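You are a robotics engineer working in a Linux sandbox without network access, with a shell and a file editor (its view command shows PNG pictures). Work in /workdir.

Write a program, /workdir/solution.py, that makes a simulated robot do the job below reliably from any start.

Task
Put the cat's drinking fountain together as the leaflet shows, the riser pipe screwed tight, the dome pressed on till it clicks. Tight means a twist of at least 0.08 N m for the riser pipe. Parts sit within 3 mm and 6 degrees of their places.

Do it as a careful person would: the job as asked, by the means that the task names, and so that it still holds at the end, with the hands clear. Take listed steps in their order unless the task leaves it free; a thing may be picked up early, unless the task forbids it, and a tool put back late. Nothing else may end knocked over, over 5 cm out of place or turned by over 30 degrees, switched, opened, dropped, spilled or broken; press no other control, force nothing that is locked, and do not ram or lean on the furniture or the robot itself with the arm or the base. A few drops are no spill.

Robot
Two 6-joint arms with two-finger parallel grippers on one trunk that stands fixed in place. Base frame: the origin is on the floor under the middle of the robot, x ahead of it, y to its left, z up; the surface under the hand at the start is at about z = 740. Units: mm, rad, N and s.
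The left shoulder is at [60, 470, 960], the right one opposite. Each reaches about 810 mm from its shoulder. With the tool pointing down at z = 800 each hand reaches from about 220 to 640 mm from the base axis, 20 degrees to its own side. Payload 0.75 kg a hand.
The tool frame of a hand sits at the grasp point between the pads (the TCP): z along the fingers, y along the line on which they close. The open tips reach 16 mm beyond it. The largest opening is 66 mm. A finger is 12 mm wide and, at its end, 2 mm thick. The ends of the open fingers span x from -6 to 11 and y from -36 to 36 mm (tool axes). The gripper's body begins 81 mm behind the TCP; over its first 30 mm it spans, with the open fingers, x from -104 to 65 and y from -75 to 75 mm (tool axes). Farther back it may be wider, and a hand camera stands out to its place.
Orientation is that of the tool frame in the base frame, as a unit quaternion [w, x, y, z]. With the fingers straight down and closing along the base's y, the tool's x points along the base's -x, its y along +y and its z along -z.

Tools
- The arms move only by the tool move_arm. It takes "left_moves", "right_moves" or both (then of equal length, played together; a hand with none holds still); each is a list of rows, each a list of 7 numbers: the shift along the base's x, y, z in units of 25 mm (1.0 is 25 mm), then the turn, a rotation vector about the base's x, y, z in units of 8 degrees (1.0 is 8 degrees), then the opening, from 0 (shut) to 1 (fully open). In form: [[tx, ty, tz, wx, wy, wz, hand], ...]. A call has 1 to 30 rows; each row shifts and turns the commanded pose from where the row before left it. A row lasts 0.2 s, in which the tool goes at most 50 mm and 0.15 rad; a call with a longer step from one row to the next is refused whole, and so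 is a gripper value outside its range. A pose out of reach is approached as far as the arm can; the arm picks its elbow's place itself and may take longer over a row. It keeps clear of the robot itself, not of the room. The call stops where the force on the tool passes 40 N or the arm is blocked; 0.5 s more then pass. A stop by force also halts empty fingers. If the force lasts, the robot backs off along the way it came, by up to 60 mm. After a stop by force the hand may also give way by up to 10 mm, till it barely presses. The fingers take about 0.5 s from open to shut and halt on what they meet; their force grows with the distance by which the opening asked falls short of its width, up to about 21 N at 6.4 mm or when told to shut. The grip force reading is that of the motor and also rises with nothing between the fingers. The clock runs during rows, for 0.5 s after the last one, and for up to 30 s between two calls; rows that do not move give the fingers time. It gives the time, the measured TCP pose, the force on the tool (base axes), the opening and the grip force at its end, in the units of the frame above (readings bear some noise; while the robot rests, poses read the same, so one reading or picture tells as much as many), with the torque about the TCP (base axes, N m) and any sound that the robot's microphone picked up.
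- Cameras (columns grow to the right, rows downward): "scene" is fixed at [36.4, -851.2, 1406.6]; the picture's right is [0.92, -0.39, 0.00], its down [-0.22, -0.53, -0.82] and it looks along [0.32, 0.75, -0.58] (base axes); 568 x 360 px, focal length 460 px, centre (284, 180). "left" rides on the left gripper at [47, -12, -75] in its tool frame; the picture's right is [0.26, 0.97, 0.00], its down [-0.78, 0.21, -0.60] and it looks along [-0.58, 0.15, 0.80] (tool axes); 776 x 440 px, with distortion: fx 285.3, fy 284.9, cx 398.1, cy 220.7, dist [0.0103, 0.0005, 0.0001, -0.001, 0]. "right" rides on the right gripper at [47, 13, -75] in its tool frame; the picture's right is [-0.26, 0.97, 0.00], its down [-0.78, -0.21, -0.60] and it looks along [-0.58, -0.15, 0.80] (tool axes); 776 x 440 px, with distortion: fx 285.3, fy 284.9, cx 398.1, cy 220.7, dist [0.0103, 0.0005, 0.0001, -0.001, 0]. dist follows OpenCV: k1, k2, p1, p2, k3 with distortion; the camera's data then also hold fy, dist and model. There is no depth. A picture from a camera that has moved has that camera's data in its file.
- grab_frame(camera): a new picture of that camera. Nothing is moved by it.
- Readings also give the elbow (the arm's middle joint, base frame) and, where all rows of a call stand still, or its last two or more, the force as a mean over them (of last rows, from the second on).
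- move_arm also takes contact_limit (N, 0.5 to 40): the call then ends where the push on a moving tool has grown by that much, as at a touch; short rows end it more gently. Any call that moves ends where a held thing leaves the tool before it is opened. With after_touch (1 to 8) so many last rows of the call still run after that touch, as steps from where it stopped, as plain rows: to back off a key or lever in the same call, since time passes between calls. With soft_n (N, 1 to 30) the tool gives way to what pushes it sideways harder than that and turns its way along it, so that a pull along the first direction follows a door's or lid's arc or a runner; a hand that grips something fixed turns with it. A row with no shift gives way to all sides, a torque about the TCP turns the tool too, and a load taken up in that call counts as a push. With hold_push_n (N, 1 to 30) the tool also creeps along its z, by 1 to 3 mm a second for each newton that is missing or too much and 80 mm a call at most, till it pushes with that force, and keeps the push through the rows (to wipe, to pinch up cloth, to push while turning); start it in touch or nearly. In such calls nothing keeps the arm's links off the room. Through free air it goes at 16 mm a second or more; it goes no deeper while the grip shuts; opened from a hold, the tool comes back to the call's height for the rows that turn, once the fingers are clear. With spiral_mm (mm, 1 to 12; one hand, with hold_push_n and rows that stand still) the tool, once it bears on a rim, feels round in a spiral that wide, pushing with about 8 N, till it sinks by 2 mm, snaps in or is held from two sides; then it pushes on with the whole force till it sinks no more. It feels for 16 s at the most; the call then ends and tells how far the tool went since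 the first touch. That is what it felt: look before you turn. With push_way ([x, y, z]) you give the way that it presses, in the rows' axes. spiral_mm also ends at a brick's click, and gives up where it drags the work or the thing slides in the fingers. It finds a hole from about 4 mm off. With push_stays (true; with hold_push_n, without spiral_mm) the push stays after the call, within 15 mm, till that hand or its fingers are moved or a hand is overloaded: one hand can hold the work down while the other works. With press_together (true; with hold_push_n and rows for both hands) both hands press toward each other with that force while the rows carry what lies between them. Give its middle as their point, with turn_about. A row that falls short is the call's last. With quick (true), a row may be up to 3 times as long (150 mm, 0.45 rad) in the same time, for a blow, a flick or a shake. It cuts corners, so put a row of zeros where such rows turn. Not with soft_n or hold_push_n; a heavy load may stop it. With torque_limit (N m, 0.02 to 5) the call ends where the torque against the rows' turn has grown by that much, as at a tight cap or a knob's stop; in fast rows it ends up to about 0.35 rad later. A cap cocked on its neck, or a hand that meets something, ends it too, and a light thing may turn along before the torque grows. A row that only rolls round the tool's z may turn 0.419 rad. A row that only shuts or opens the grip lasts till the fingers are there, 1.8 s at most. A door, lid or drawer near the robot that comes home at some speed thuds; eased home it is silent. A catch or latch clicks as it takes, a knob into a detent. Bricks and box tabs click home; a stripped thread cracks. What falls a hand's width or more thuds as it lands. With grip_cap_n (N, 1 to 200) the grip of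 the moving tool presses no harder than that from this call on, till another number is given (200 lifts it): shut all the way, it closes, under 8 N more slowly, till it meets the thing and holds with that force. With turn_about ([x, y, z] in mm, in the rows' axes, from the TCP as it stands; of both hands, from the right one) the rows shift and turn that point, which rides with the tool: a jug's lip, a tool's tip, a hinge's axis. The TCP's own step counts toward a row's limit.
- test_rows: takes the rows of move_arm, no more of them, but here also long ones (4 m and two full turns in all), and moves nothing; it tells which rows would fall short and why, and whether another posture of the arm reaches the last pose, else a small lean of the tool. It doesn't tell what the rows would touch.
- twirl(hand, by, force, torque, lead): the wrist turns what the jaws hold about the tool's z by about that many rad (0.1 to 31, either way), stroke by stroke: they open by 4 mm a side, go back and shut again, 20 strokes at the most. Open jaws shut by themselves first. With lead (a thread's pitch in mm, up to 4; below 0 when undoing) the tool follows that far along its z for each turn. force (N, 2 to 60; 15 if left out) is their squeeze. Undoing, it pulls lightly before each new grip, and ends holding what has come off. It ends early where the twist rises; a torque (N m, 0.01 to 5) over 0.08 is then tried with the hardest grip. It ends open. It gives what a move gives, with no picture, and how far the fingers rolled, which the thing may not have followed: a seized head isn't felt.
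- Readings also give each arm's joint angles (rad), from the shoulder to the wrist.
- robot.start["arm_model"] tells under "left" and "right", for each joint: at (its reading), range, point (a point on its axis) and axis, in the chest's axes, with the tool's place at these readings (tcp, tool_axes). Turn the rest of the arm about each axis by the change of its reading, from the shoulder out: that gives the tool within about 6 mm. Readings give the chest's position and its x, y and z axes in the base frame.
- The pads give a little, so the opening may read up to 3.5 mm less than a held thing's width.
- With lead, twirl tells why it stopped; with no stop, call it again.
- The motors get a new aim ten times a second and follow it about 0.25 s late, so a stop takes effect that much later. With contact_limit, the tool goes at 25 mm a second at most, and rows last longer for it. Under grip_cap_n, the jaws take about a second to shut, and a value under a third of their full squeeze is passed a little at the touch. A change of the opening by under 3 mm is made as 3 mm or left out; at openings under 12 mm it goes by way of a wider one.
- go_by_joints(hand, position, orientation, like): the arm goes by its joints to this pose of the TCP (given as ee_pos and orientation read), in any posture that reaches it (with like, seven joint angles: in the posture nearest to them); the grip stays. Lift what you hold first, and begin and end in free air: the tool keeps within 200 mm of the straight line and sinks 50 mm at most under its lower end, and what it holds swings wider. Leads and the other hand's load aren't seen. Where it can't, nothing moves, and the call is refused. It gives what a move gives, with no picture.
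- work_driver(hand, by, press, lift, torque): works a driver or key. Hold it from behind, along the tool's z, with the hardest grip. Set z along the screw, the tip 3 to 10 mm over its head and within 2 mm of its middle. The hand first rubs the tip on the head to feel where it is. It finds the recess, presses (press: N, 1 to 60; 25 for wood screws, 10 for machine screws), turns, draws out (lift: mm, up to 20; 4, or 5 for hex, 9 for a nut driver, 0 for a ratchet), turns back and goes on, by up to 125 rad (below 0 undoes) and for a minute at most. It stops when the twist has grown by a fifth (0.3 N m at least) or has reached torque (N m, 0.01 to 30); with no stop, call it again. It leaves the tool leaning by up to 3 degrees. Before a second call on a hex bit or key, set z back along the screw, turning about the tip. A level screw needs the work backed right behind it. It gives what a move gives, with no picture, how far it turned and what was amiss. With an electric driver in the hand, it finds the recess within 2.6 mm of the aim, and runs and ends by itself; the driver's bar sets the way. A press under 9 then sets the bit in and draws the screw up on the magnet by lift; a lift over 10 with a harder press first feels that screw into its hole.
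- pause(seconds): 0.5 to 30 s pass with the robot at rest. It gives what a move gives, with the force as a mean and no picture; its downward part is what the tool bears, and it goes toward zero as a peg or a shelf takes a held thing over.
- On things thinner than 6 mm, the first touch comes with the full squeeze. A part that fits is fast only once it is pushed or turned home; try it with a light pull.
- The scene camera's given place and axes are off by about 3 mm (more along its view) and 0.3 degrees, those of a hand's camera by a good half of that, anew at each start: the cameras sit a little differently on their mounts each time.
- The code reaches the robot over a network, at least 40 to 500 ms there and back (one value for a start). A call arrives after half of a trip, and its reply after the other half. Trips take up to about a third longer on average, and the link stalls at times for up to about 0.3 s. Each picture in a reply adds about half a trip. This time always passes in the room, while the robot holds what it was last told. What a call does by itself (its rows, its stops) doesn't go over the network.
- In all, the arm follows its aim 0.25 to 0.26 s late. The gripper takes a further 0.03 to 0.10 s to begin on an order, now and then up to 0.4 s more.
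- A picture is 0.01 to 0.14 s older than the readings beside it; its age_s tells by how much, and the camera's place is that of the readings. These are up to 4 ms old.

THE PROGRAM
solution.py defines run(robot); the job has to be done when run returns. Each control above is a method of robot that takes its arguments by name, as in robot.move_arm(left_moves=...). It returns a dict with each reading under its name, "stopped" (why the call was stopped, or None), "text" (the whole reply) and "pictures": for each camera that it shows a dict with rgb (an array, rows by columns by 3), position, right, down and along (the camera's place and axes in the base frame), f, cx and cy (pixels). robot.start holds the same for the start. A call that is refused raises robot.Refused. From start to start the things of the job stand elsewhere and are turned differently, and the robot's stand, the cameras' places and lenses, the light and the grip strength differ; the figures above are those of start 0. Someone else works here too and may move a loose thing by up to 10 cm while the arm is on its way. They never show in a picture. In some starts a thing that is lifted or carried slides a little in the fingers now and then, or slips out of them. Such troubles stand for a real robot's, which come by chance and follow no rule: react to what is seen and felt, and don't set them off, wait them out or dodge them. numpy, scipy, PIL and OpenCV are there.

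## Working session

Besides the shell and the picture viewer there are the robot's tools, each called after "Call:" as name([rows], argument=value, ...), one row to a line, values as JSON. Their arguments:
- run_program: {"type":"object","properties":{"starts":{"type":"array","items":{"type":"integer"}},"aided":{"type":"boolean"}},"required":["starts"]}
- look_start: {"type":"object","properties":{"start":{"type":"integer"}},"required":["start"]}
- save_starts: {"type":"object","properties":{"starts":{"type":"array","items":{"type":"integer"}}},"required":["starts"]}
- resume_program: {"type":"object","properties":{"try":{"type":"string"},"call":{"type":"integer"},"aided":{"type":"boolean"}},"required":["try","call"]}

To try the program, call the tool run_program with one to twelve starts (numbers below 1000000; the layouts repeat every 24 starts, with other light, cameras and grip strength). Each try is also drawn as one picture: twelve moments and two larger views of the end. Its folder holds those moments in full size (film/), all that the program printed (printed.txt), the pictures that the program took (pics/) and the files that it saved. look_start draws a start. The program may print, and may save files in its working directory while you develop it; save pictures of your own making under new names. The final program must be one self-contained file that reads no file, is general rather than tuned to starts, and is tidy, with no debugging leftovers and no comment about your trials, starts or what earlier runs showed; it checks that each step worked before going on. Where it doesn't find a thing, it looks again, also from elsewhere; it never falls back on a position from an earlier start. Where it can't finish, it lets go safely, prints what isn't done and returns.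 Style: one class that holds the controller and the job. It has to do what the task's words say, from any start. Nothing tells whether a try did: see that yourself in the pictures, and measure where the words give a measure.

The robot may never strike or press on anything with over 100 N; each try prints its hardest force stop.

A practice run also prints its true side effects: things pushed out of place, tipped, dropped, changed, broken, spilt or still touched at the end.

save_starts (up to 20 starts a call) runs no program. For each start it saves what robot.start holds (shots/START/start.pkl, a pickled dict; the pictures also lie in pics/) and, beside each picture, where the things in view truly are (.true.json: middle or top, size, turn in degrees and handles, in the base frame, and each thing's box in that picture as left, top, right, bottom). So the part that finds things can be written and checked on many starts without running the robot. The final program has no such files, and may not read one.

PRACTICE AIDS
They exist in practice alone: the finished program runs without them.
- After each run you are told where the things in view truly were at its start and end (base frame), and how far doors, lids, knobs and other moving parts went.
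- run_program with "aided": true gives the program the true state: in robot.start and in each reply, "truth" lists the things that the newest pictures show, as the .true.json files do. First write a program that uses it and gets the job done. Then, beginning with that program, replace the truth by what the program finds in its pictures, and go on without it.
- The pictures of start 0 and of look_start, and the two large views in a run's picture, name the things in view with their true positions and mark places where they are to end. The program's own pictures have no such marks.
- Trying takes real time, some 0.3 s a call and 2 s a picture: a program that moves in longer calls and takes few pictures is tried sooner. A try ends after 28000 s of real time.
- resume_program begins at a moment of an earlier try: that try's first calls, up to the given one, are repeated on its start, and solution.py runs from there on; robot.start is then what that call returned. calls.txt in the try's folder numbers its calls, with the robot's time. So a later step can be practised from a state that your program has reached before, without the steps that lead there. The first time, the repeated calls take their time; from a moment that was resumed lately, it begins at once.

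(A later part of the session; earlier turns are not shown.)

```bash
cd /workdir; cat src/k_class.py
```

```text
# -------------------------------------------------------------------------------------------- the job

ORDER = ('basin', 'pump', 'foam 1', 'foam 2', 'pipe', 'deck', 'filter 1', 'filter 2', 'dish', 'spacer', 'saucer', 'dome')
PARTS = ('basin', 'deck', 'dish', 'saucer', 'filter 1', 'filter 2', 'pipe', 'dome', 'foam 1', 'foam 2', 'pump', 'spacer')
TRAYS = {'tray 1': 'deck', 'tray 2': 'dish'}
FOUND_AFTER = {'tray 1': ['deck'], 'dish': ['deck'], 'tray 2': ['dish'], 'spacer': ['deck', 'dish', 'saucer'], 'dome': ['saucer']}
THINGS = PARTS + tuple(TRAYS) + ('socket',)

# An arm's error: joint offsets, their give under load, the camera's mount, and a rest that depends on the posture.
JOINTS, FLEX, MOUNT, DRIFT = slice(0, 6), slice(6, 12), slice(12, 18), slice(18, 24)
ARM_SPREAD = np.r_[.02, .02, .02, .05, .03, .035, 0, .0015, .0025, .01, .01, 0, 1.5, 1.5, 1.8, .003, .003, .003,
                   .5, .5, .5, .0015, .0015, .0015]
PICTURE_SPREAD = np.r_[.1, .1, .15, .0007, .0007, .0007]
SLIP_SPREAD = np.r_[.4, .25, .4, .007, .025, .007]
OUTLINE_SPREAD = np.r_[.12, .12, .25, .003, .003, .001]
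FIRST_WEIGHT, FAR_WEIGHT = .03, .1      # what a first sighting, and a later one from afar, count for

MASSES = {'pump': .07, 'deck': .13, 'dish': .19}
SAFE_HEIGHT = 925.
PITCH, TIGHT, BEARING = 1.5, .08, 2.5   # the pipe's thread in mm, its least twist in N m, the push on it in N
PAD = np.array([3.8, 0, 10.])           # where the fingers grip, in the tool's axes


def pocket(height, length, width, inset=4.2, beyond=0.):
    """A close fit round a part's foot, met at that height above the seat; a size of 0 says that there is play that way."""
    size = np.array([length, width])
    return Record(height=height, past=max(height - 3.5, 3.6), corner=size / 2, tilt=np.minimum(5.5 / np.maximum(size, 1), .21),
                  inset=inset, beyond=beyond, dip=3.8, back=6, play=0)


def peg(height, radius):
    """A close fit in a part's bore."""
    return Record(height=height, past=height - 2.5, corner=np.full(2, .7 * radius), tilt=np.full(2, .085),
                  inset=-1.1, beyond=0., dip=2.5, back=6, play=0)


def wide(height, play=2., depth=2.5, back=6):
    """A fit that is met by sight and passed at that depth; a part that catches is drawn back and tried aside by the play."""
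    return Record(height=height, past=height - depth, corner=np.zeros(2), inset=0, back=back, play=play)


def task(on, seats, gates, width, hold, force, yaws=(0, np.pi), leans=(0, .1, .2, .3, .4, .5, .6, -.1, -.2), give=0):
    """How a part goes in: its seats on another part, the fits on its way down, and how it is held; the first lean is the best."""
    return Record(on=on, seats=seats, gates=gates, width=width, hold=hold, force=force, yaws=yaws, leans=leans, give=give)


ROUND = np.arange(24) * np.pi / 12
TASKS = {
    'pump': task('basin', [(0, 0, 6)], [pocket(9, 44, 36)], 36, (0, 0, 22), 200),
    'foam': task('basin', [(34.55, 0, 6), (-34.55, 0, 6)], [pocket(9, 16, 0, 3.2, 1.8)], 32.5, (0, 0, 21), 12, give=4.5),
    'pipe': task('pump', [(0, 0, 32.4)], [wide(9, .7, 4, 1)], 16, (0, 0, 72), 200, ROUND, (0,)),
    'deck': task('basin', [(0, 0, 42)], [wide(91), peg(80, 8.5), wide(20, depth=15)], 30, (0, 0, 13), 200, ROUND),
    'filter': task('deck', [(55, 0, 4.6), (-55, 0, 4.6)], [pocket(4.2, 45, 90)], 45, (-20, 0, 14), 12,
                   (np.pi / 2, -np.pi / 2), (.26, .35, .45, .55, .18, .1, 0)),
    'dish': task('basin', [(0, 0, 56)], [wide(73), peg(61.5, 8.5), wide(6)], 29.4, (0, 0, 19), 200, ROUND),
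    'spacer': task('dish', [(0, 0, 26)], [wide(51), peg(40, 9)], 27, (0, 0, 13), 15, ROUND),
    'saucer': task('spacer', [(0, 0, 22)], [wide(29), peg(18, 9)], 26.8, (0, 0, 14), 15, ROUND),
    'dome': task('pipe', [(0, 0, 85)], [wide(10)], 39.6, (0, 0, 9), 200, ROUND),
}


def shape_of(name, held=False):
    kind = name.split()[0]
    return held and SHAPES.get('held ' + kind) or SHAPES[kind]


class Fountain:
    """The belief about arms and parts, the arms' control, and the job's steps."""

    def __init__(self, robot):
        self.robot = robot
        self.arms = {
            hand: Record(name=hand, slot=24 * k, error=np.zeros(24), q=None, read_bias=np.zeros(6), opening=FULL_OPENING,
                         calibrated=False,
                         lead=np.c_[np.zeros(6), SLACK], lead_cov=np.array([np.diag([0, (.2 * s) ** 2]) for s in SLACK]))
            for k, hand in enumerate(HANDS)}
        self.things = {name: Record(name=name, slot=48 + 6 * k, shape=shape_of(name), task=TASKS.get(name.split()[0]),
                                    parent=None, offset=None, clarity=0., seat=None, home=None, higher=0., failed=[],
                                    askew=False)
                       for k, name in enumerate(THINGS)}
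        self.covariance = np.diag(np.r_[ARM_SPREAD, ARM_SPREAD, np.zeros(6 * len(THINGS))] ** 2)
        self.done, self.seen, self.clicked, self.witness = [], {}, False, None
        self.take_readings(robot.start)
        for hand, arm in self.arms.items():
            arm.mount = inverse(forward(hand, arm.q)) @ make_view(robot.start['pictures'][hand]).pose
            self.find_aim(hand)

    # ------------------------------------------------------------------------------------------ belief

    def weight(self, hand, q):
        return weight_torque(hand, q, sum(MASSES.get(name, 0) for name, thing in self.things.items() if thing.parent == hand))

    def joint_error(self, hand, q):
        error = self.arms[hand].error
        return error[JOINTS] + error[FLEX] * (self.weight(hand, q) - USUAL_LOAD)

    def tool(self, hand):
        """Where the tool truly is."""
        arm = self.arms[hand]
        return nudged(forward(hand, arm.q + self.joint_error(hand, arm.q)), arm.error[DRIFT])

    def joints_for(self, hand, T):
        """The joint readings at which the tool truly is at T."""
        q = solve_joints(hand, nudged(T, -self.arms[hand].error[DRIFT]))
        return q - self.joint_error(hand, q - self.arms[hand].error[JOINTS])

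    def note_joints(self, hand, q):
        """Takes new joint angles; what was learnt of the error at the old ones fades with the way gone."""
        arm = self.arms[hand]
        if arm.q is not None:
            kept = np.exp(-np.linalg.norm((q - arm.q) * [1, 1, .6, .6, .4, .3]) / .5)
            own = arm.slot + np.arange(24)[DRIFT]
            arm.error[DRIFT] *= kept
            self.covariance[own] *= kept
            self.covariance[:, own] *= kept
            self.covariance[own, own] += (1 - kept ** 2) * ARM_SPREAD[DRIFT] ** 2
        arm.q = q

    def where(self, name):
        if name is None or name in HANDS:
            return self.tool(name) if name else np.eye(4)
        return self.where(self.things[name].parent) @ self.things[name].offset

    def sensitivity(self, name, point):
        """The twist, at a point, of a tool or thing per change of the belief."""
        rates = np.zeros((6, len(self.covariance)))
        if name in HANDS:
            arm = self.arms[name]
            J = jacobian(name, arm.q + self.joint_error(name, arm.q))
            rates[:, arm.slot:arm.slot + 24] = np.c_[J, J * (self.weight(name, arm.q) - USUAL_LOAD), np.zeros((6, 6)), np.eye(6)]
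        elif name:
            thing = self.things[name]
            rates = self.sensitivity(thing.parent, self.where(name)[:3, 3])
            rates[:, thing.slot:thing.slot + 6] = in_axes(self.where(thing.parent))
        return carry_over(point - self.where(name)[:3, 3]) @ rates

    def attach(self, name, parent, T, spread):
        """Believes afresh that a thing is at T, and that it goes along with parent: a hand, a thing or None."""
        thing = self.things[name]
        own = thing.slot + np.arange(6)
        base = self.where(parent)
        axes = in_axes(base)
        thing.parent, thing.offset, thing.shape = parent, inverse(base) @ T, shape_of(name, parent in HANDS)
        self.covariance[own] = self.covariance[:, own] = 0
        self.covariance[np.ix_(own, own)] = axes.T @ np.diag(np.square(spread)) @ axes

    def loosen(self, name, spread):
        """Allows for a thing's having moved; what is held moves about the pads, in the tool's axes."""
        thing = self.things[name]
        own = thing.slot + np.arange(6)
        rates = carry_over(thing.offset[:3, 3] - PAD) if thing.parent in HANDS else in_axes(self.where(thing.parent)).T
        self.covariance[np.ix_(own, own)] += rates @ np.diag(np.square(spread)) @ rates.T

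    def forget(self, name):
        thing = self.things[name]
        thing.parent, thing.offset, thing.shape, thing.clarity = None, None, shape_of(name), 0.

    def known(self, name):
        thing = self.things[name]
        return thing.offset is not None and (thing.parent not in self.things or self.known(thing.parent))

    def fingers(self, hand):
        return [(FINGERS[side], self.tool(hand) @ pose((0, side * self.arms[hand].gap / 2, 0))) for side in (1, -1)]

    # ------------------------------------------------------------------------------------------ seeing

    def take_view(self, hand, picture=None):
        arm = self.arms[hand]
        view = make_view(picture or self.robot.grab_frame(camera=hand)['pictures'][hand])
        q = solve_joints(hand, view.pose @ inverse(arm.mount))
        arm.read_bias += .5 * (q - arm.read - arm.read_bias)
        self.note_joints(hand, q)
        view.hand, view.pose = hand, self.camera(hand)
        rows, columns = view.rgb.shape[:2]
        pixels = np.stack(np.meshgrid(np.arange(2, columns, 4), np.arange(2, rows, 4)), -1).reshape(-1, 2)
        far = np.c_[(pixels - view.centre) / view.focal, np.ones(len(pixels))] * 200
        free = in_sight(view, view.pose, far, [(shape, T, 3.) for shape, T in self.fingers(hand)])
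        view.free = cv2.resize(np.float32(free).reshape(-1, len(range(2, columns, 4))), (columns, rows))
        return view

    def camera(self, hand):
        arm = self.arms[hand]
        return self.tool(hand) @ nudged(arm.mount, arm.error[MOUNT])

    def camera_sensitivity(self, hand):
        rates = self.sensitivity(hand, self.camera(hand)[:3, 3])
        rates[:, self.arms[hand].slot + np.arange(24)[MOUNT]] = in_axes(self.tool(hand))
        return rates

    def screens(self, but=()):
        """All that may hide something, with the margins to keep from it."""
        return ([(shape, T, 2.5) for hand in HANDS for shape, T in self.fingers(hand)]
                + [(thing.shape, self.where(name), 1.) for name, thing in self.things.items()
                   if self.known(name) and name not in but and name not in TRAYS])

    def match(self, view, shapes, poses, rates, screens, starts=None, **options):
        """Fits shapes whose poses depend on the belief by these rates; changes nothing."""
        view.pose = self.camera(view.hand)
        rates = np.vstack([self.camera_sensitivity(view.hand)] + rates)
        covariance = rates @ self.covariance @ rates.T + np.diag(np.r_[PICTURE_SPREAD, np.tile(OUTLINE_SPREAD, len(shapes))] ** 2)
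        if starts is None:
            starts = []
            for k, (shape, T) in enumerate(zip(shapes, poses), 1):
                relative = np.zeros((6, len(covariance)))
                relative[:, :6], relative[:, 6 * k:6 * k + 6] = -carry_over(T[:3, 3] - view.pose[:3, 3]), np.eye(6)
                spread = np.sqrt(np.diag(relative @ covariance @ relative.T))
                pixel = np.linalg.norm(T[:3, 3] - view.pose[:3, 3]) / view.focal[0]
                span = 3 * spread[:3].max()
                starts.append(align(view, shape, T, span, min(3 * spread[5], np.pi / 2)) if span > 7 * pixel else T)
        result = fit(view, shapes, poses, starts, covariance, screens, **options)
        result.rates, result.covariance = rates, covariance
        result.sought = [start is not T for start, T in zip(starts, poses)]
        return result

    def match_things(self, view, names, starts=None, shapes=None):
        poses = [self.where(name) for name in names]
        return self.match(view, shapes or [self.things[name].shape for name in names], poses,
                          [self.sensitivity(name, T[:3, 3]) for name, T in zip(names, poses)], self.screens(names), starts)

    def absorb(self, view, result, weight=1.):
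        """Corrects the belief by a match."""
        link = self.covariance @ result.rates.T
        gain = weight * link @ np.linalg.inv(np.eye(len(result.matrix)) + weight * result.matrix @ result.covariance)
        change = gain @ result.vector
        self.covariance -= gain @ result.matrix @ link.T
        self.covariance = (self.covariance + self.covariance.T) / 2
        for arm in self.arms.values():
            arm.error += change[arm.slot:arm.slot + 24]
        for thing in self.things.values():
            if thing.offset is not None:
                thing.offset = nudged(thing.offset, change[thing.slot:thing.slot + 6])
        view.pose = self.camera(view.hand)

    def shown(self, view, name, but=()):
        """How many points of a thing's outline the picture should show, and what share of all they are."""
        T = self.where(name)
        points = outline(view, self.things[name].shape, T, 4.)[0]
        count = in_sight(view, T, points, self.screens([name, *but])).sum()
        return count, count / max(len(points), 1)

    def calibrate_camera(self, view):
        """Tells from the open fingers how the camera sits on its hand."""
        shapes, poses = map(list, zip(*self.fingers(view.hand)))
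        rates = [self.sensitivity(view.hand, T[:3, 3]) for T in poses]
        result = self.match(view, shapes, poses, rates, [], poses, reaches=(16, 10, 6, 3.5, 2))
        if min(score.share for score in result.scores) > .75 and result.surprise < 40:
            self.absorb(view, result)
            return True
        return False

    def is_landmark(self, view, name):
        """Whether a thing is seen from near and steep enough to go by; the pipe gives way to a part held on it."""
        ray, held = view.pose[:3, 3] - self.where(name)[:3, 3], self.held_by(view.hand)
        if name == 'pipe' and held and self.things[held].shape.bore:
            if (np.abs(self.where(held)[:3, 3] - self.where(name)[:3, 3]) < (10, 10, 80)).all():
                return False
        return np.linalg.norm(ray) < min(520, 2.2 * ray[2])

    def observe(self, view, wanted=None, weight=1.):
        """Corrects the belief by the things that the picture shows as expected; tells which these are."""
        names = [name for name in PARTS if self.known(name) and self.shown(view, name)[0] >= 16
                 and (name == wanted or self.is_landmark(view, name))]
        while names:
            result = self.match_things(view, names)
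            shares = [score.share * (score.count >= 12) - (.5 + .16 * sought if name == 'basin' else .7)
                      for name, score, sought in zip(names, result.scores, result.sought)]
            if min(shares) >= 0:
                self.absorb(view, result, weight)
                self.seen = {name: score.share for name, score in zip(names, result.scores)}
                return names
            del names[int(np.argmin(shares))]
        self.seen = {}
        return names

    def ground(self, name, x, y):
        """The height of what a loose thing stands on, and the doubt about it."""
        if self.things[name].askew:
            return TABLE + 6, 6
        if name == 'basin' or name in TRAYS:
            return TABLE, .1
        if name in TRAYS.values():
            return TABLE + 4, .3
        trays = [transform(inverse(self.where(tray)), (x, y, TABLE)) for tray in TRAYS if self.known(tray)]
        if any((np.abs(point) < SHAPES['tray'].high).all() for point in trays):
            return TABLE + 4, .3
        return (TABLE, .3) if len(trays) == 2 else (TABLE + 2, 2)

    def detect(self, view, name):
        """Seeks a thing that stands anywhere in the picture; an earlier sighting that was clearer stands."""
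        if not all(map(self.known, FOUND_AFTER.get(name, ()))):
            return
        thing = self.things[name]
        shape = Record(**{**vars(thing.shape), 'curves': thing.shape.plain})
        earlier, thing.offset = (thing.offset, self.covariance.copy()), None
        if name in TRAYS:
            places, span = [self.where(TRAYS[name])[:2, 3]], 100
        else:
            places, span = blobs(view, shape, self.screens(), 3), shape.mark[4]
        rates = self.camera_sensitivity(view.hand)[2]
        zoom = .045 * (thing.askew or np.sqrt(rates @ self.covariance @ rates) * shape.radius > 300)
        best, tilt = None, .07 if thing.askew else .002
        for x, y in places:
            start = align(view, shape, upright(x, y, self.ground(name, x, y)[0]), span, np.pi / 2, zoom)
            height, doubt = self.ground(name, *start[:2, 3])
            T = drawn_in(view, start, (height - start[2, 3]) / (view.pose[2, 3] - start[2, 3]))
            spread = [30, 30, doubt, tilt, tilt, .3]
            self.attach(name, None, T, spread)
            result = self.match_things(view, [name], [start], [shape])
            score, visible = result.scores[0], self.shown(view, name, self.done)[1]
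            clarity = (score.share - .6) * np.sqrt(score.count)
            enough = visible > .45 and score.share > 1 - .45 * visible if name in TRAYS else visible > .6 and score.share > .7
            if enough and score.count >= 16 and result.surprise < 30 and clarity > thing.clarity:
                thing.clarity, best = clarity, (T, spread, result)
        thing.offset, self.covariance = earlier
        if best:
            self.attach(name, None, *best[:2])
            self.absorb(view, best[2], FIRST_WEIGHT)

    def follow_slide(self, view, name):
        """Finds a held, firm part that has slid down the fingers or swung between them."""
        def merit(trial):
            return trial.scores[0].share * (trial.scores[0].count >= 16) - .004 * trial.surprise

        thing, before = self.things[name], self.covariance
        least = max(merit(self.match_things(view, [name])) + .1, .58)
        if least > .97 or thing.task.give:
            return
        self.covariance = before.copy()
        self.loosen(name, [2.5, .4, 4, .01, .12, .01])
        pads = self.tool(view.hand) @ pose(PAD)
        trials = [self.match_things(view, [name], [pads @ pose((0, 0, drop), rot_y(swing)) @ inverse(pads) @ self.where(name)])
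                  for drop, swing in product((0, 3.5, 7), (0, .12, -.12, .24, -.24))]
        best, self.covariance = max(trials, key=merit), before
        if merit(best) > least:
            thing.offset = inverse(self.tool(view.hand)) @ view.pose @ inverse(best.camera) @ best.poses[0]
            self.loosen(name, 2 * SLIP_SPREAD)

    def follow_drop(self, view, name):
        """Takes a part that was let go to be on its seat, if that fits the picture plainly better."""
        thing = self.things[name]
        least = max(self.match_things(view, [name]).scores[0].share + .1, .8)
        if least > 1:
            return
        before = thing.offset, self.covariance.copy()
        self.attach(name, thing.parent, self.seat(name), [1, 1, 1, .02, .02, .02])
        score = self.match_things(view, [name]).scores[0]
        if score.count < 16 or score.share < least:
            thing.offset, self.covariance = before

    def sight(self, hand, name):
        """Takes a picture and tells whether it shows a thing, allowing for its having shifted a little."""
        view = self.take_view(hand)
        if self.things[name].parent == hand:
            self.follow_slide(view, name)
        elif self.things[name].parent in self.things and self.known(name) and name not in self.done:
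            self.follow_drop(view, name)
        if name in self.observe(view, name):
            return True
        if not self.known(name) or self.shown(view, name)[0] < 16:
            return False
        before, trials = self.covariance, []
        for size, least in ((0, .38 if name == 'basin' else .48), (3, .6), (10, .66)):
            tipping = .01 * size * (self.things[name].parent is not None or self.things[name].askew)
            self.covariance = before.copy()
            self.loosen(name, size * SLIP_SPREAD if self.things[name].parent in HANDS
                        else [size, size, 50 * tipping, tipping, tipping, .02 * size])
            result = self.match_things(view, [name])
            trials.append((result.scores[0].share * (result.scores[0].count >= 12) - least, self.covariance, result))
        merit, covariance, result = max(trials, key=lambda trial: trial[0])
        self.covariance = covariance if merit >= 0 else before
        if merit >= 0:
            self.absorb(view, result)
            self.seen[name] = result.scores[0].share
        return merit >= 0
```

```bash
cd /workdir; cat src/q_parts.py
```

```text
    # ------------------------------------------------------------------------------------------- parts

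    def plan_grip(self, name):
        """The easiest hand, hold and seat for a part that leave the fingers room at both ends."""
        thing = self.things[name]
        task, start, base = thing.task, self.where(name), self.where(thing.task.on)
        taken = [self.things[other].seat[:3, 3] for other in self.done if self.things[other].task is task]
        seats = [upright(*place, turn) for place in task.seats if not any(np.allclose(place, other) for other in taken)
                 for turn in (ROUND[::2] if thing.shape.is_round else (0, np.pi))]
        ways = []
        for hand, yaw, lean in product(HANDS, task.yaws, task.leans):
            grip = upright(0, 0, thing.higher, yaw) @ pointing_down(task.hold, 0, lean) @ pose(-PAD)
            if self.reaches(hand, start @ grip, .03) and self.reaches(hand, raised(start @ grip, 25), .01):
                q = self.joints_for(hand, start @ grip)
                failures = sum(np.linalg.norm(difference(start @ grip, T)[3:]) < .4 for T in thing.failed)
                for seat in seats:
                    if all(self.reaches(hand, raised(base @ seat @ grip, h), .03) for h in (0, task.gates[0].height + 20)):
                        r = self.joints_for(hand, base @ seat @ grip)
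                        cost = (60 * abs(lean - task.leans[0]) + 20 * (lean < task.leans[0]) + 10 * failures
                                + sum(3 * abs(joints[5]) + 10 * abs(joints[3]) + 10 / joints[2] for joints in (q, r)))
                        ways.append(Record(cost=cost, hand=hand, grip=grip, seat=seat))
        best, barred = None, []
        for way in sorted(ways, key=lambda way: way.cost):
            if best and way.cost > best.cost:
                break
            room = self.room(start @ way.grip, task.width + 8, [name])
            way.opening = task.width + np.clip(2 * room, 8, 16)
            way.cost += 8 * max(0, 5 - min(room, self.room(base @ way.seat @ way.grip, task.width + 6, [name])))
            if best and way.cost >= best.cost or any(way.grip is grip for grip in barred):
                continue
            if start[0, 3] < BASE_FRONT + 160 and self.meets_body(way.hand, start @ way.grip):
                barred.append(way.grip)
            else:
                best = way
        if not best:
            raise InterruptedError(f"I can't reach the {name}")
        return best

    def look_ahead(self, name):
        """Sights the work with the empty hand, if the other hand saw it last or the part will hide the pipe."""
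        way = self.plan_grip(name)
        if way.hand != self.witness:
            self.loosen('basin', [5, 5, 0, 0, 0, .02])
        elif name not in TRAYS.values():
            return
        self.things[name].seat, self.arms[way.hand].opening = way.seat, FULL_OPENING
        T = self.seat(name, self.things[name].task.gates[0].height + 10) @ way.grip
        for height in (903, 940, 970):
            self.travel(way.hand, within_reach(way.hand, raised(T, height - T[2, 3])))
            if self.sight(way.hand, 'pipe' if 'pipe' in self.done else 'basin'):
                return
        self.forget('basin')
        self.find('basin')
        self.draw_basin_near()

    def pick(self, name):
        """Takes a part up and sees how it lies in the fingers; gives the hand, or None if that failed."""
        thing = self.things[name]
        self.find(name)
        self.look_ahead(name)
        self.witness = None
        way = self.approach(name, self.plan_grip)
        hand, thing.seat = way.hand, way.seat
        if not self.take_hold(name, way, thing.task.width - thing.task.give, thing.task.force):
            if self.arms[hand].gap > thing.task.width:
                thing.higher = 2.5 - thing.higher
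            thing.failed.append(self.tool(hand))
            self.let_go(hand, way.opening)
            return None
        held = inverse(self.tool(hand)) @ self.where(name)
        held[1, 3] = 0
        if name == 'pipe' and not self.known('socket'):
            self.attach('socket', None, self.where(name), np.zeros(6))
        thing.home = self.where(name) if thing.parent is None else thing.home
        self.attach(name, hand, self.tool(hand) @ held, [1, 1, 1, .015, .015, .015])
        self.move(hand, within_reach(hand, raised(self.tool(hand), 25), 592), step=8, free=False)
        self.move(hand, within_reach(hand, raised(self.tool(hand), 30)), step=15)
        self.sight(hand, name)
        return hand

    def seat(self, name, height=0.):
        """Where a part belongs, or so far above it; what goes over the pipe follows the pipe."""
        thing = self.things[name]
        T = raised(self.where(thing.task.on) @ thing.seat, height)
        if thing.shape.bore:
            pipe = self.where('pipe')
            T[:2, 3] = transform(pipe, (0, 0, min(T[2, 3] - pipe[2, 3], 95)))[:2]
        return T

    def offset_from_seat(self, name):
        """The twist from a part's seat to where it is."""
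        T = self.where(name)
        height = T[2, 3] - self.seat(name)[2, 3]
        return difference(T, self.seat(name, height)) + [0, 0, height, 0, 0, 0]

    def holding(self, name, height, aside=(0, 0)):
        """The tool's pose that has a held part so far above its seat."""
        return pose((*aside, 0)) @ self.seat(name, height) @ inverse(self.things[name].offset)

    def line_up(self, hand, name, height, aside):
        """Holds a part over its seat, by sight."""
        for _ in range(4):
            self.move(hand, self.holding(name, height, aside), step=6)
            self.loosen(name, .6 * SLIP_SPREAD)
            self.sight(hand, name)
            miss = self.offset_from_seat(name)
            if np.linalg.norm(miss[:2] - aside) < 1.5 and np.linalg.norm(miss[3:]) < .015:
                break

    def tipped(self, name, gate, side, height, inset=0., share=1.):
        """The tool's pose that has a held part's corner on that side lowest, so far above its place and inward of it."""
        corner = np.r_[side * gate.corner, 0]
        turn = share * np.r_[(side * gate.tilt)[::-1] * [-1, 1], 0]
        T = self.seat(name, height) @ pose(corner - inset * np.r_[side, 0], rot(turn)) @ pose(-corner)
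        return T @ inverse(self.things[name].offset)

    def tuck(self, hand, name, gate, attempt):
        """Dips one corner of a held part into a close fit, slides it up to the side and rights it."""
        def ease(side):
            T = self.tipped(name, gate, side, gate.height, gate.inset)
            return (min(self.room(T, self.arms[hand].gap, [name]), 3) + 10 * self.reaches(hand, T, .03)
                    + self.joints_for(hand, T)[2] + .03 * (seat[:2, 3] @ seat[:2, :2] @ side))

        seat = self.things[name].seat
        side = sorted(np.sign(gate.corner) * list(product((1, -1), repeat=2)), key=ease)[-1 - attempt % 2]
        push = self.level_push(hand, 1.4 * np.sign(gate.inset) * self.seat(name)[:3, :2] @ side)
        low, beyond = gate.height - gate.dip, gate.beyond * (1 + attempt / 4)
        self.settle(hand, self.tipped(name, gate, side, gate.height + 6, gate.inset))
        self.watch(hand, name)
        self.move(hand, self.tipped(name, gate, side, low, gate.inset), step=3, free=False)
        self.move(hand, self.tipped(name, gate, side, low, -beyond), step=2, free=False, push=push)
        self.move(hand, self.tipped(name, gate, side, low - .5, -beyond / 2, 0), step=5, free=False, push=push)

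    def watch(self, hand, name):
        """Sees how a held part lies now, and where the basin stands."""
        self.loosen(name, SLIP_SPREAD)
        self.loosen('basin', [.3, .3, 0, 0, 0, .003])
        return self.sight(hand, name)

    def lower_past(self, hand, name, gate):
        """Gets a held part past a height at which it may catch."""
        for attempt, way in enumerate([(0, 0), (0, 0), (1, 0), (-1, 0), (0, 1), (0, -1)]):
            aside = gate.play * self.seat(name)[:2, :2] @ way
            if gate.inset:
                self.tuck(hand, name, gate, attempt)
            else:
                self.line_up(hand, name, gate.height + (gate.back - 1 if attempt else 5), aside)
            self.move(hand, self.holding(name, max(gate.past - 6, -3), aside), step=3, free=False)
            self.watch(hand, name)
            miss = self.offset_from_seat(name)
            highest_edge = miss[2] + np.abs(miss[3:] @ self.seat(name)[:3, :2]) @ gate.corner[::-1]
            if highest_edge + max(0, np.linalg.norm(miss[:2]) - 3) < gate.past:
                return True
            self.move(hand, raised(self.tool(hand), gate.back), step=3, free=False)
        return False

    def put(self, hand, name):
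        """Carries a held part over and lowers it onto its seat."""
        gates = self.things[name].task.gates
        self.travel(hand, self.holding(name, gates[0].height + 20))
        self.watch(hand, name)
        if name not in TRAYS.values() and not set(self.seen) & set(self.done):
            return False
        if not all(self.lower_past(hand, name, gate) for gate in gates):
            return False
        if name != 'pipe':
            self.move(hand, self.holding(name, -3), step=4, free=False)
        return True

    def twist(self, hand, pads, rolls, load=0.):
        """Rolls the hand about its pads on to these angles, bearing down; gives the mean of the twist read at each."""
        readings = []
        for roll in rolls:
            goal = raised(pads, -roll * PITCH / 6.28 - .6 * load) @ upright(0, 0, 0, roll) @ pose(-PAD)
            self.move(hand, goal, step=20, free=False, push=(0, 0, -load))
            readings.append(-self.tool(hand)[:3, 2] @ self.reply[hand + '_wrist_torque'])
        return np.mean(readings)

    def wind_back(self, hand):
        """Brings the open fingers round the pipe with the wrist turned back; gives the pose at which the pads are to grip."""
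        self.grip(hand, 40)
        for _ in range(3):
            pads = pointing_down(transform(self.where('pipe'), TASKS['pipe'].hold))
            pads = pads @ upright(0, 0, 0, -2.4 - self.joints_for(hand, pads @ pose((0, 0, -PAD[2])))[5])
            self.move(hand, pads @ upright(0, 0, 0, -.4) @ pose(-PAD))
            self.loosen('pipe', [.3, .3, 1, .01, .01, 0])
            if not self.sight(hand, 'pipe'):
                return None
            miss = transform(self.where('pipe'), TASKS['pipe'].hold) - transform(self.tool(hand), PAD)
            if (np.abs(miss) < (2, 2, 3)).all():
                break
        return pads

    def screw(self, hand):
        """Turns the pipe till two strokes running find it tight, in a grip that slips before the thread would strip."""
        pipe = self.where('pipe')
        if self.held_by(hand):
            self.twist(hand, self.holding('pipe', 3) @ pose(PAD), [1, 2], BEARING)
        self.attach('pipe', 'pump', pipe, [1, 1, 1, .02, .02, .02])
        steps, friction, force, tight = .1 * np.arange(1, 6), [], 16, 0
        for _ in range(10):
            pads = self.wind_back(hand)
            if pads is None:
                return False
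            friction.append(self.twist(hand, pads, steps[::2] - .5))
            self.grip(hand, 0, force)
            axis = transform(self.where('basin'), (0, 0, 120))[:2]
            pads[:3, 3] = *(axis + np.clip(pads[:2, 3] - axis, -1, 1)), transform(self.tool(hand), PAD)[2]
            twist = 0
            for roll in takewhile(lambda _: self.arms[hand].gap > 13, np.arange(1, 5) * 1.15):
                if self.twist(hand, pads, [roll], BEARING) > np.mean(friction) + .07:
                    twist = self.twist(hand, pads, roll + steps, BEARING) - np.mean(friction)
                    if twist > TIGHT:
                        force += 2
                        break
            tight = tight + 1 if twist > TIGHT + .025 else 0
            if tight == 2:
                return True
        return False

    def press(self, hand, name):
        """Presses on the dome with the shut fingertips, harder and harder, till it clicks."""
        yaw = yaw_of(self.tool(hand)) + np.pi
        touch = pointing_down(transform(self.where(name), (0, 0, 22)), yaw) @ pose((-PAD[0], 0, -TIP))
        self.arms[hand].opening = 0
        self.move(hand, raised(touch, 15), step=8)
        self.move(hand, raised(touch, 4), step=4)
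        self.move(hand, touch, step=3, free=False)
        for force in (10, 16, 21, 26, 30, 30):
            if not self.clicked:
                self.take_readings(self.robot.move_arm(**{hand + '_moves': [[0] * 7] * 8}, hold_push_n=force))
        self.move(hand, raised(touch, 50), step=8)

    def release(self, hand, name):
        """Leaves a part on what bears it."""
        thing = self.things[name]
        self.attach(name, thing.task.on, self.where(name), [1, 1, 1, .02, .02, .02])
        self.loosen('basin', [.5, .5, 0, 0, 0, .004])
        if thing.shape.bore:
            self.loosen('pipe', [.3, .3, .1, .01, .01, 0])
        self.let_go(hand, min(thing.task.width + 7, FULL_OPENING))

    def put_back(self, hand, name):
        """Stands a held part where it was taken from."""
        thing = self.things[name]
        self.travel(hand, raised(thing.home @ inverse(thing.offset), 20))
        self.watch(hand, name)
        self.move(hand, raised(thing.home @ inverse(thing.offset), -2), step=4, free=False)
        self.attach(name, None, thing.home, [2, 2, .3, .002, .002, .03])
        self.let_go(hand, min(thing.task.width + 12, FULL_OPENING))

    def seated(self, hand, name):
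        """Whether a part that was let go is seen in its place."""
        self.arms[hand].opening = FULL_OPENING
        for rise in (25, 40):
            self.move(hand, within_reach(hand, raised(self.tool(hand), rise)))
            if self.sight(hand, name):
                thing, miss, self.witness = self.things[name], self.offset_from_seat(name), hand
                if (np.linalg.norm(miss[:2]) < 2.8 and -6 < miss[2] < 3 + 2 * (name in ('pump', 'dome'))
                        and np.linalg.norm(miss[3:5]) < min(.1, 2 / thing.shape.radius) and abs(miss[5]) < .09
                        and (self.seen[name] > .8 or 'foam' not in name)):
                    self.attach(name, thing.parent, raised(self.where(name), -miss[2]), [.7, .7, .2, .01, .01, .01])
                    return True
                self.loosen(name, [1, 1, 1, .02, .02, .02])
        return False

    def leave(self, hand, name):
        """Lets a part go and, if it is the dome, presses it home; tells whether it is then in its place."""
        self.release(hand, name)
        if not self.seated(hand, name):
            return False
        if name == 'dome' and not self.clicked:
            self.press(hand, name)
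            return self.seated(hand, name) and self.clicked
        return True

    def fit_in(self, name):
        """One go at a part, from where it lies to its place; tells whether it is fitted."""
        if name == 'pipe' and self.things[name].parent == 'pump' and np.abs(self.offset_from_seat(name)[:3]).max() < 6:
            hand = self.approach(name, self.plan_grip).hand
        else:
            hand = self.pick(name)
            if not hand:
                return False
            self.clicked = False
            if not self.put(hand, name):
                self.put_back(hand, name)
                return False
        tight = name != 'pipe' or self.screw(hand)
        return self.leave(hand, name) and tight

    def install(self, name):
        """Goes at a part till it is fitted; one that slips is sought on its seat if it was over it, or else anew."""
        for _ in range(5):
            try:
                if self.fit_in(name):
                    return
            except InterruptedError as setback:
                print(setback)
                hand = self.things[name].parent
                if hand not in HANDS or np.linalg.norm(self.offset_from_seat(name)[:2]) > 10:
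                    self.forget(name)
                elif self.leave(hand, name) and name != 'pipe':
                    return
        raise RuntimeError(f"I can't fit the {name}")
```

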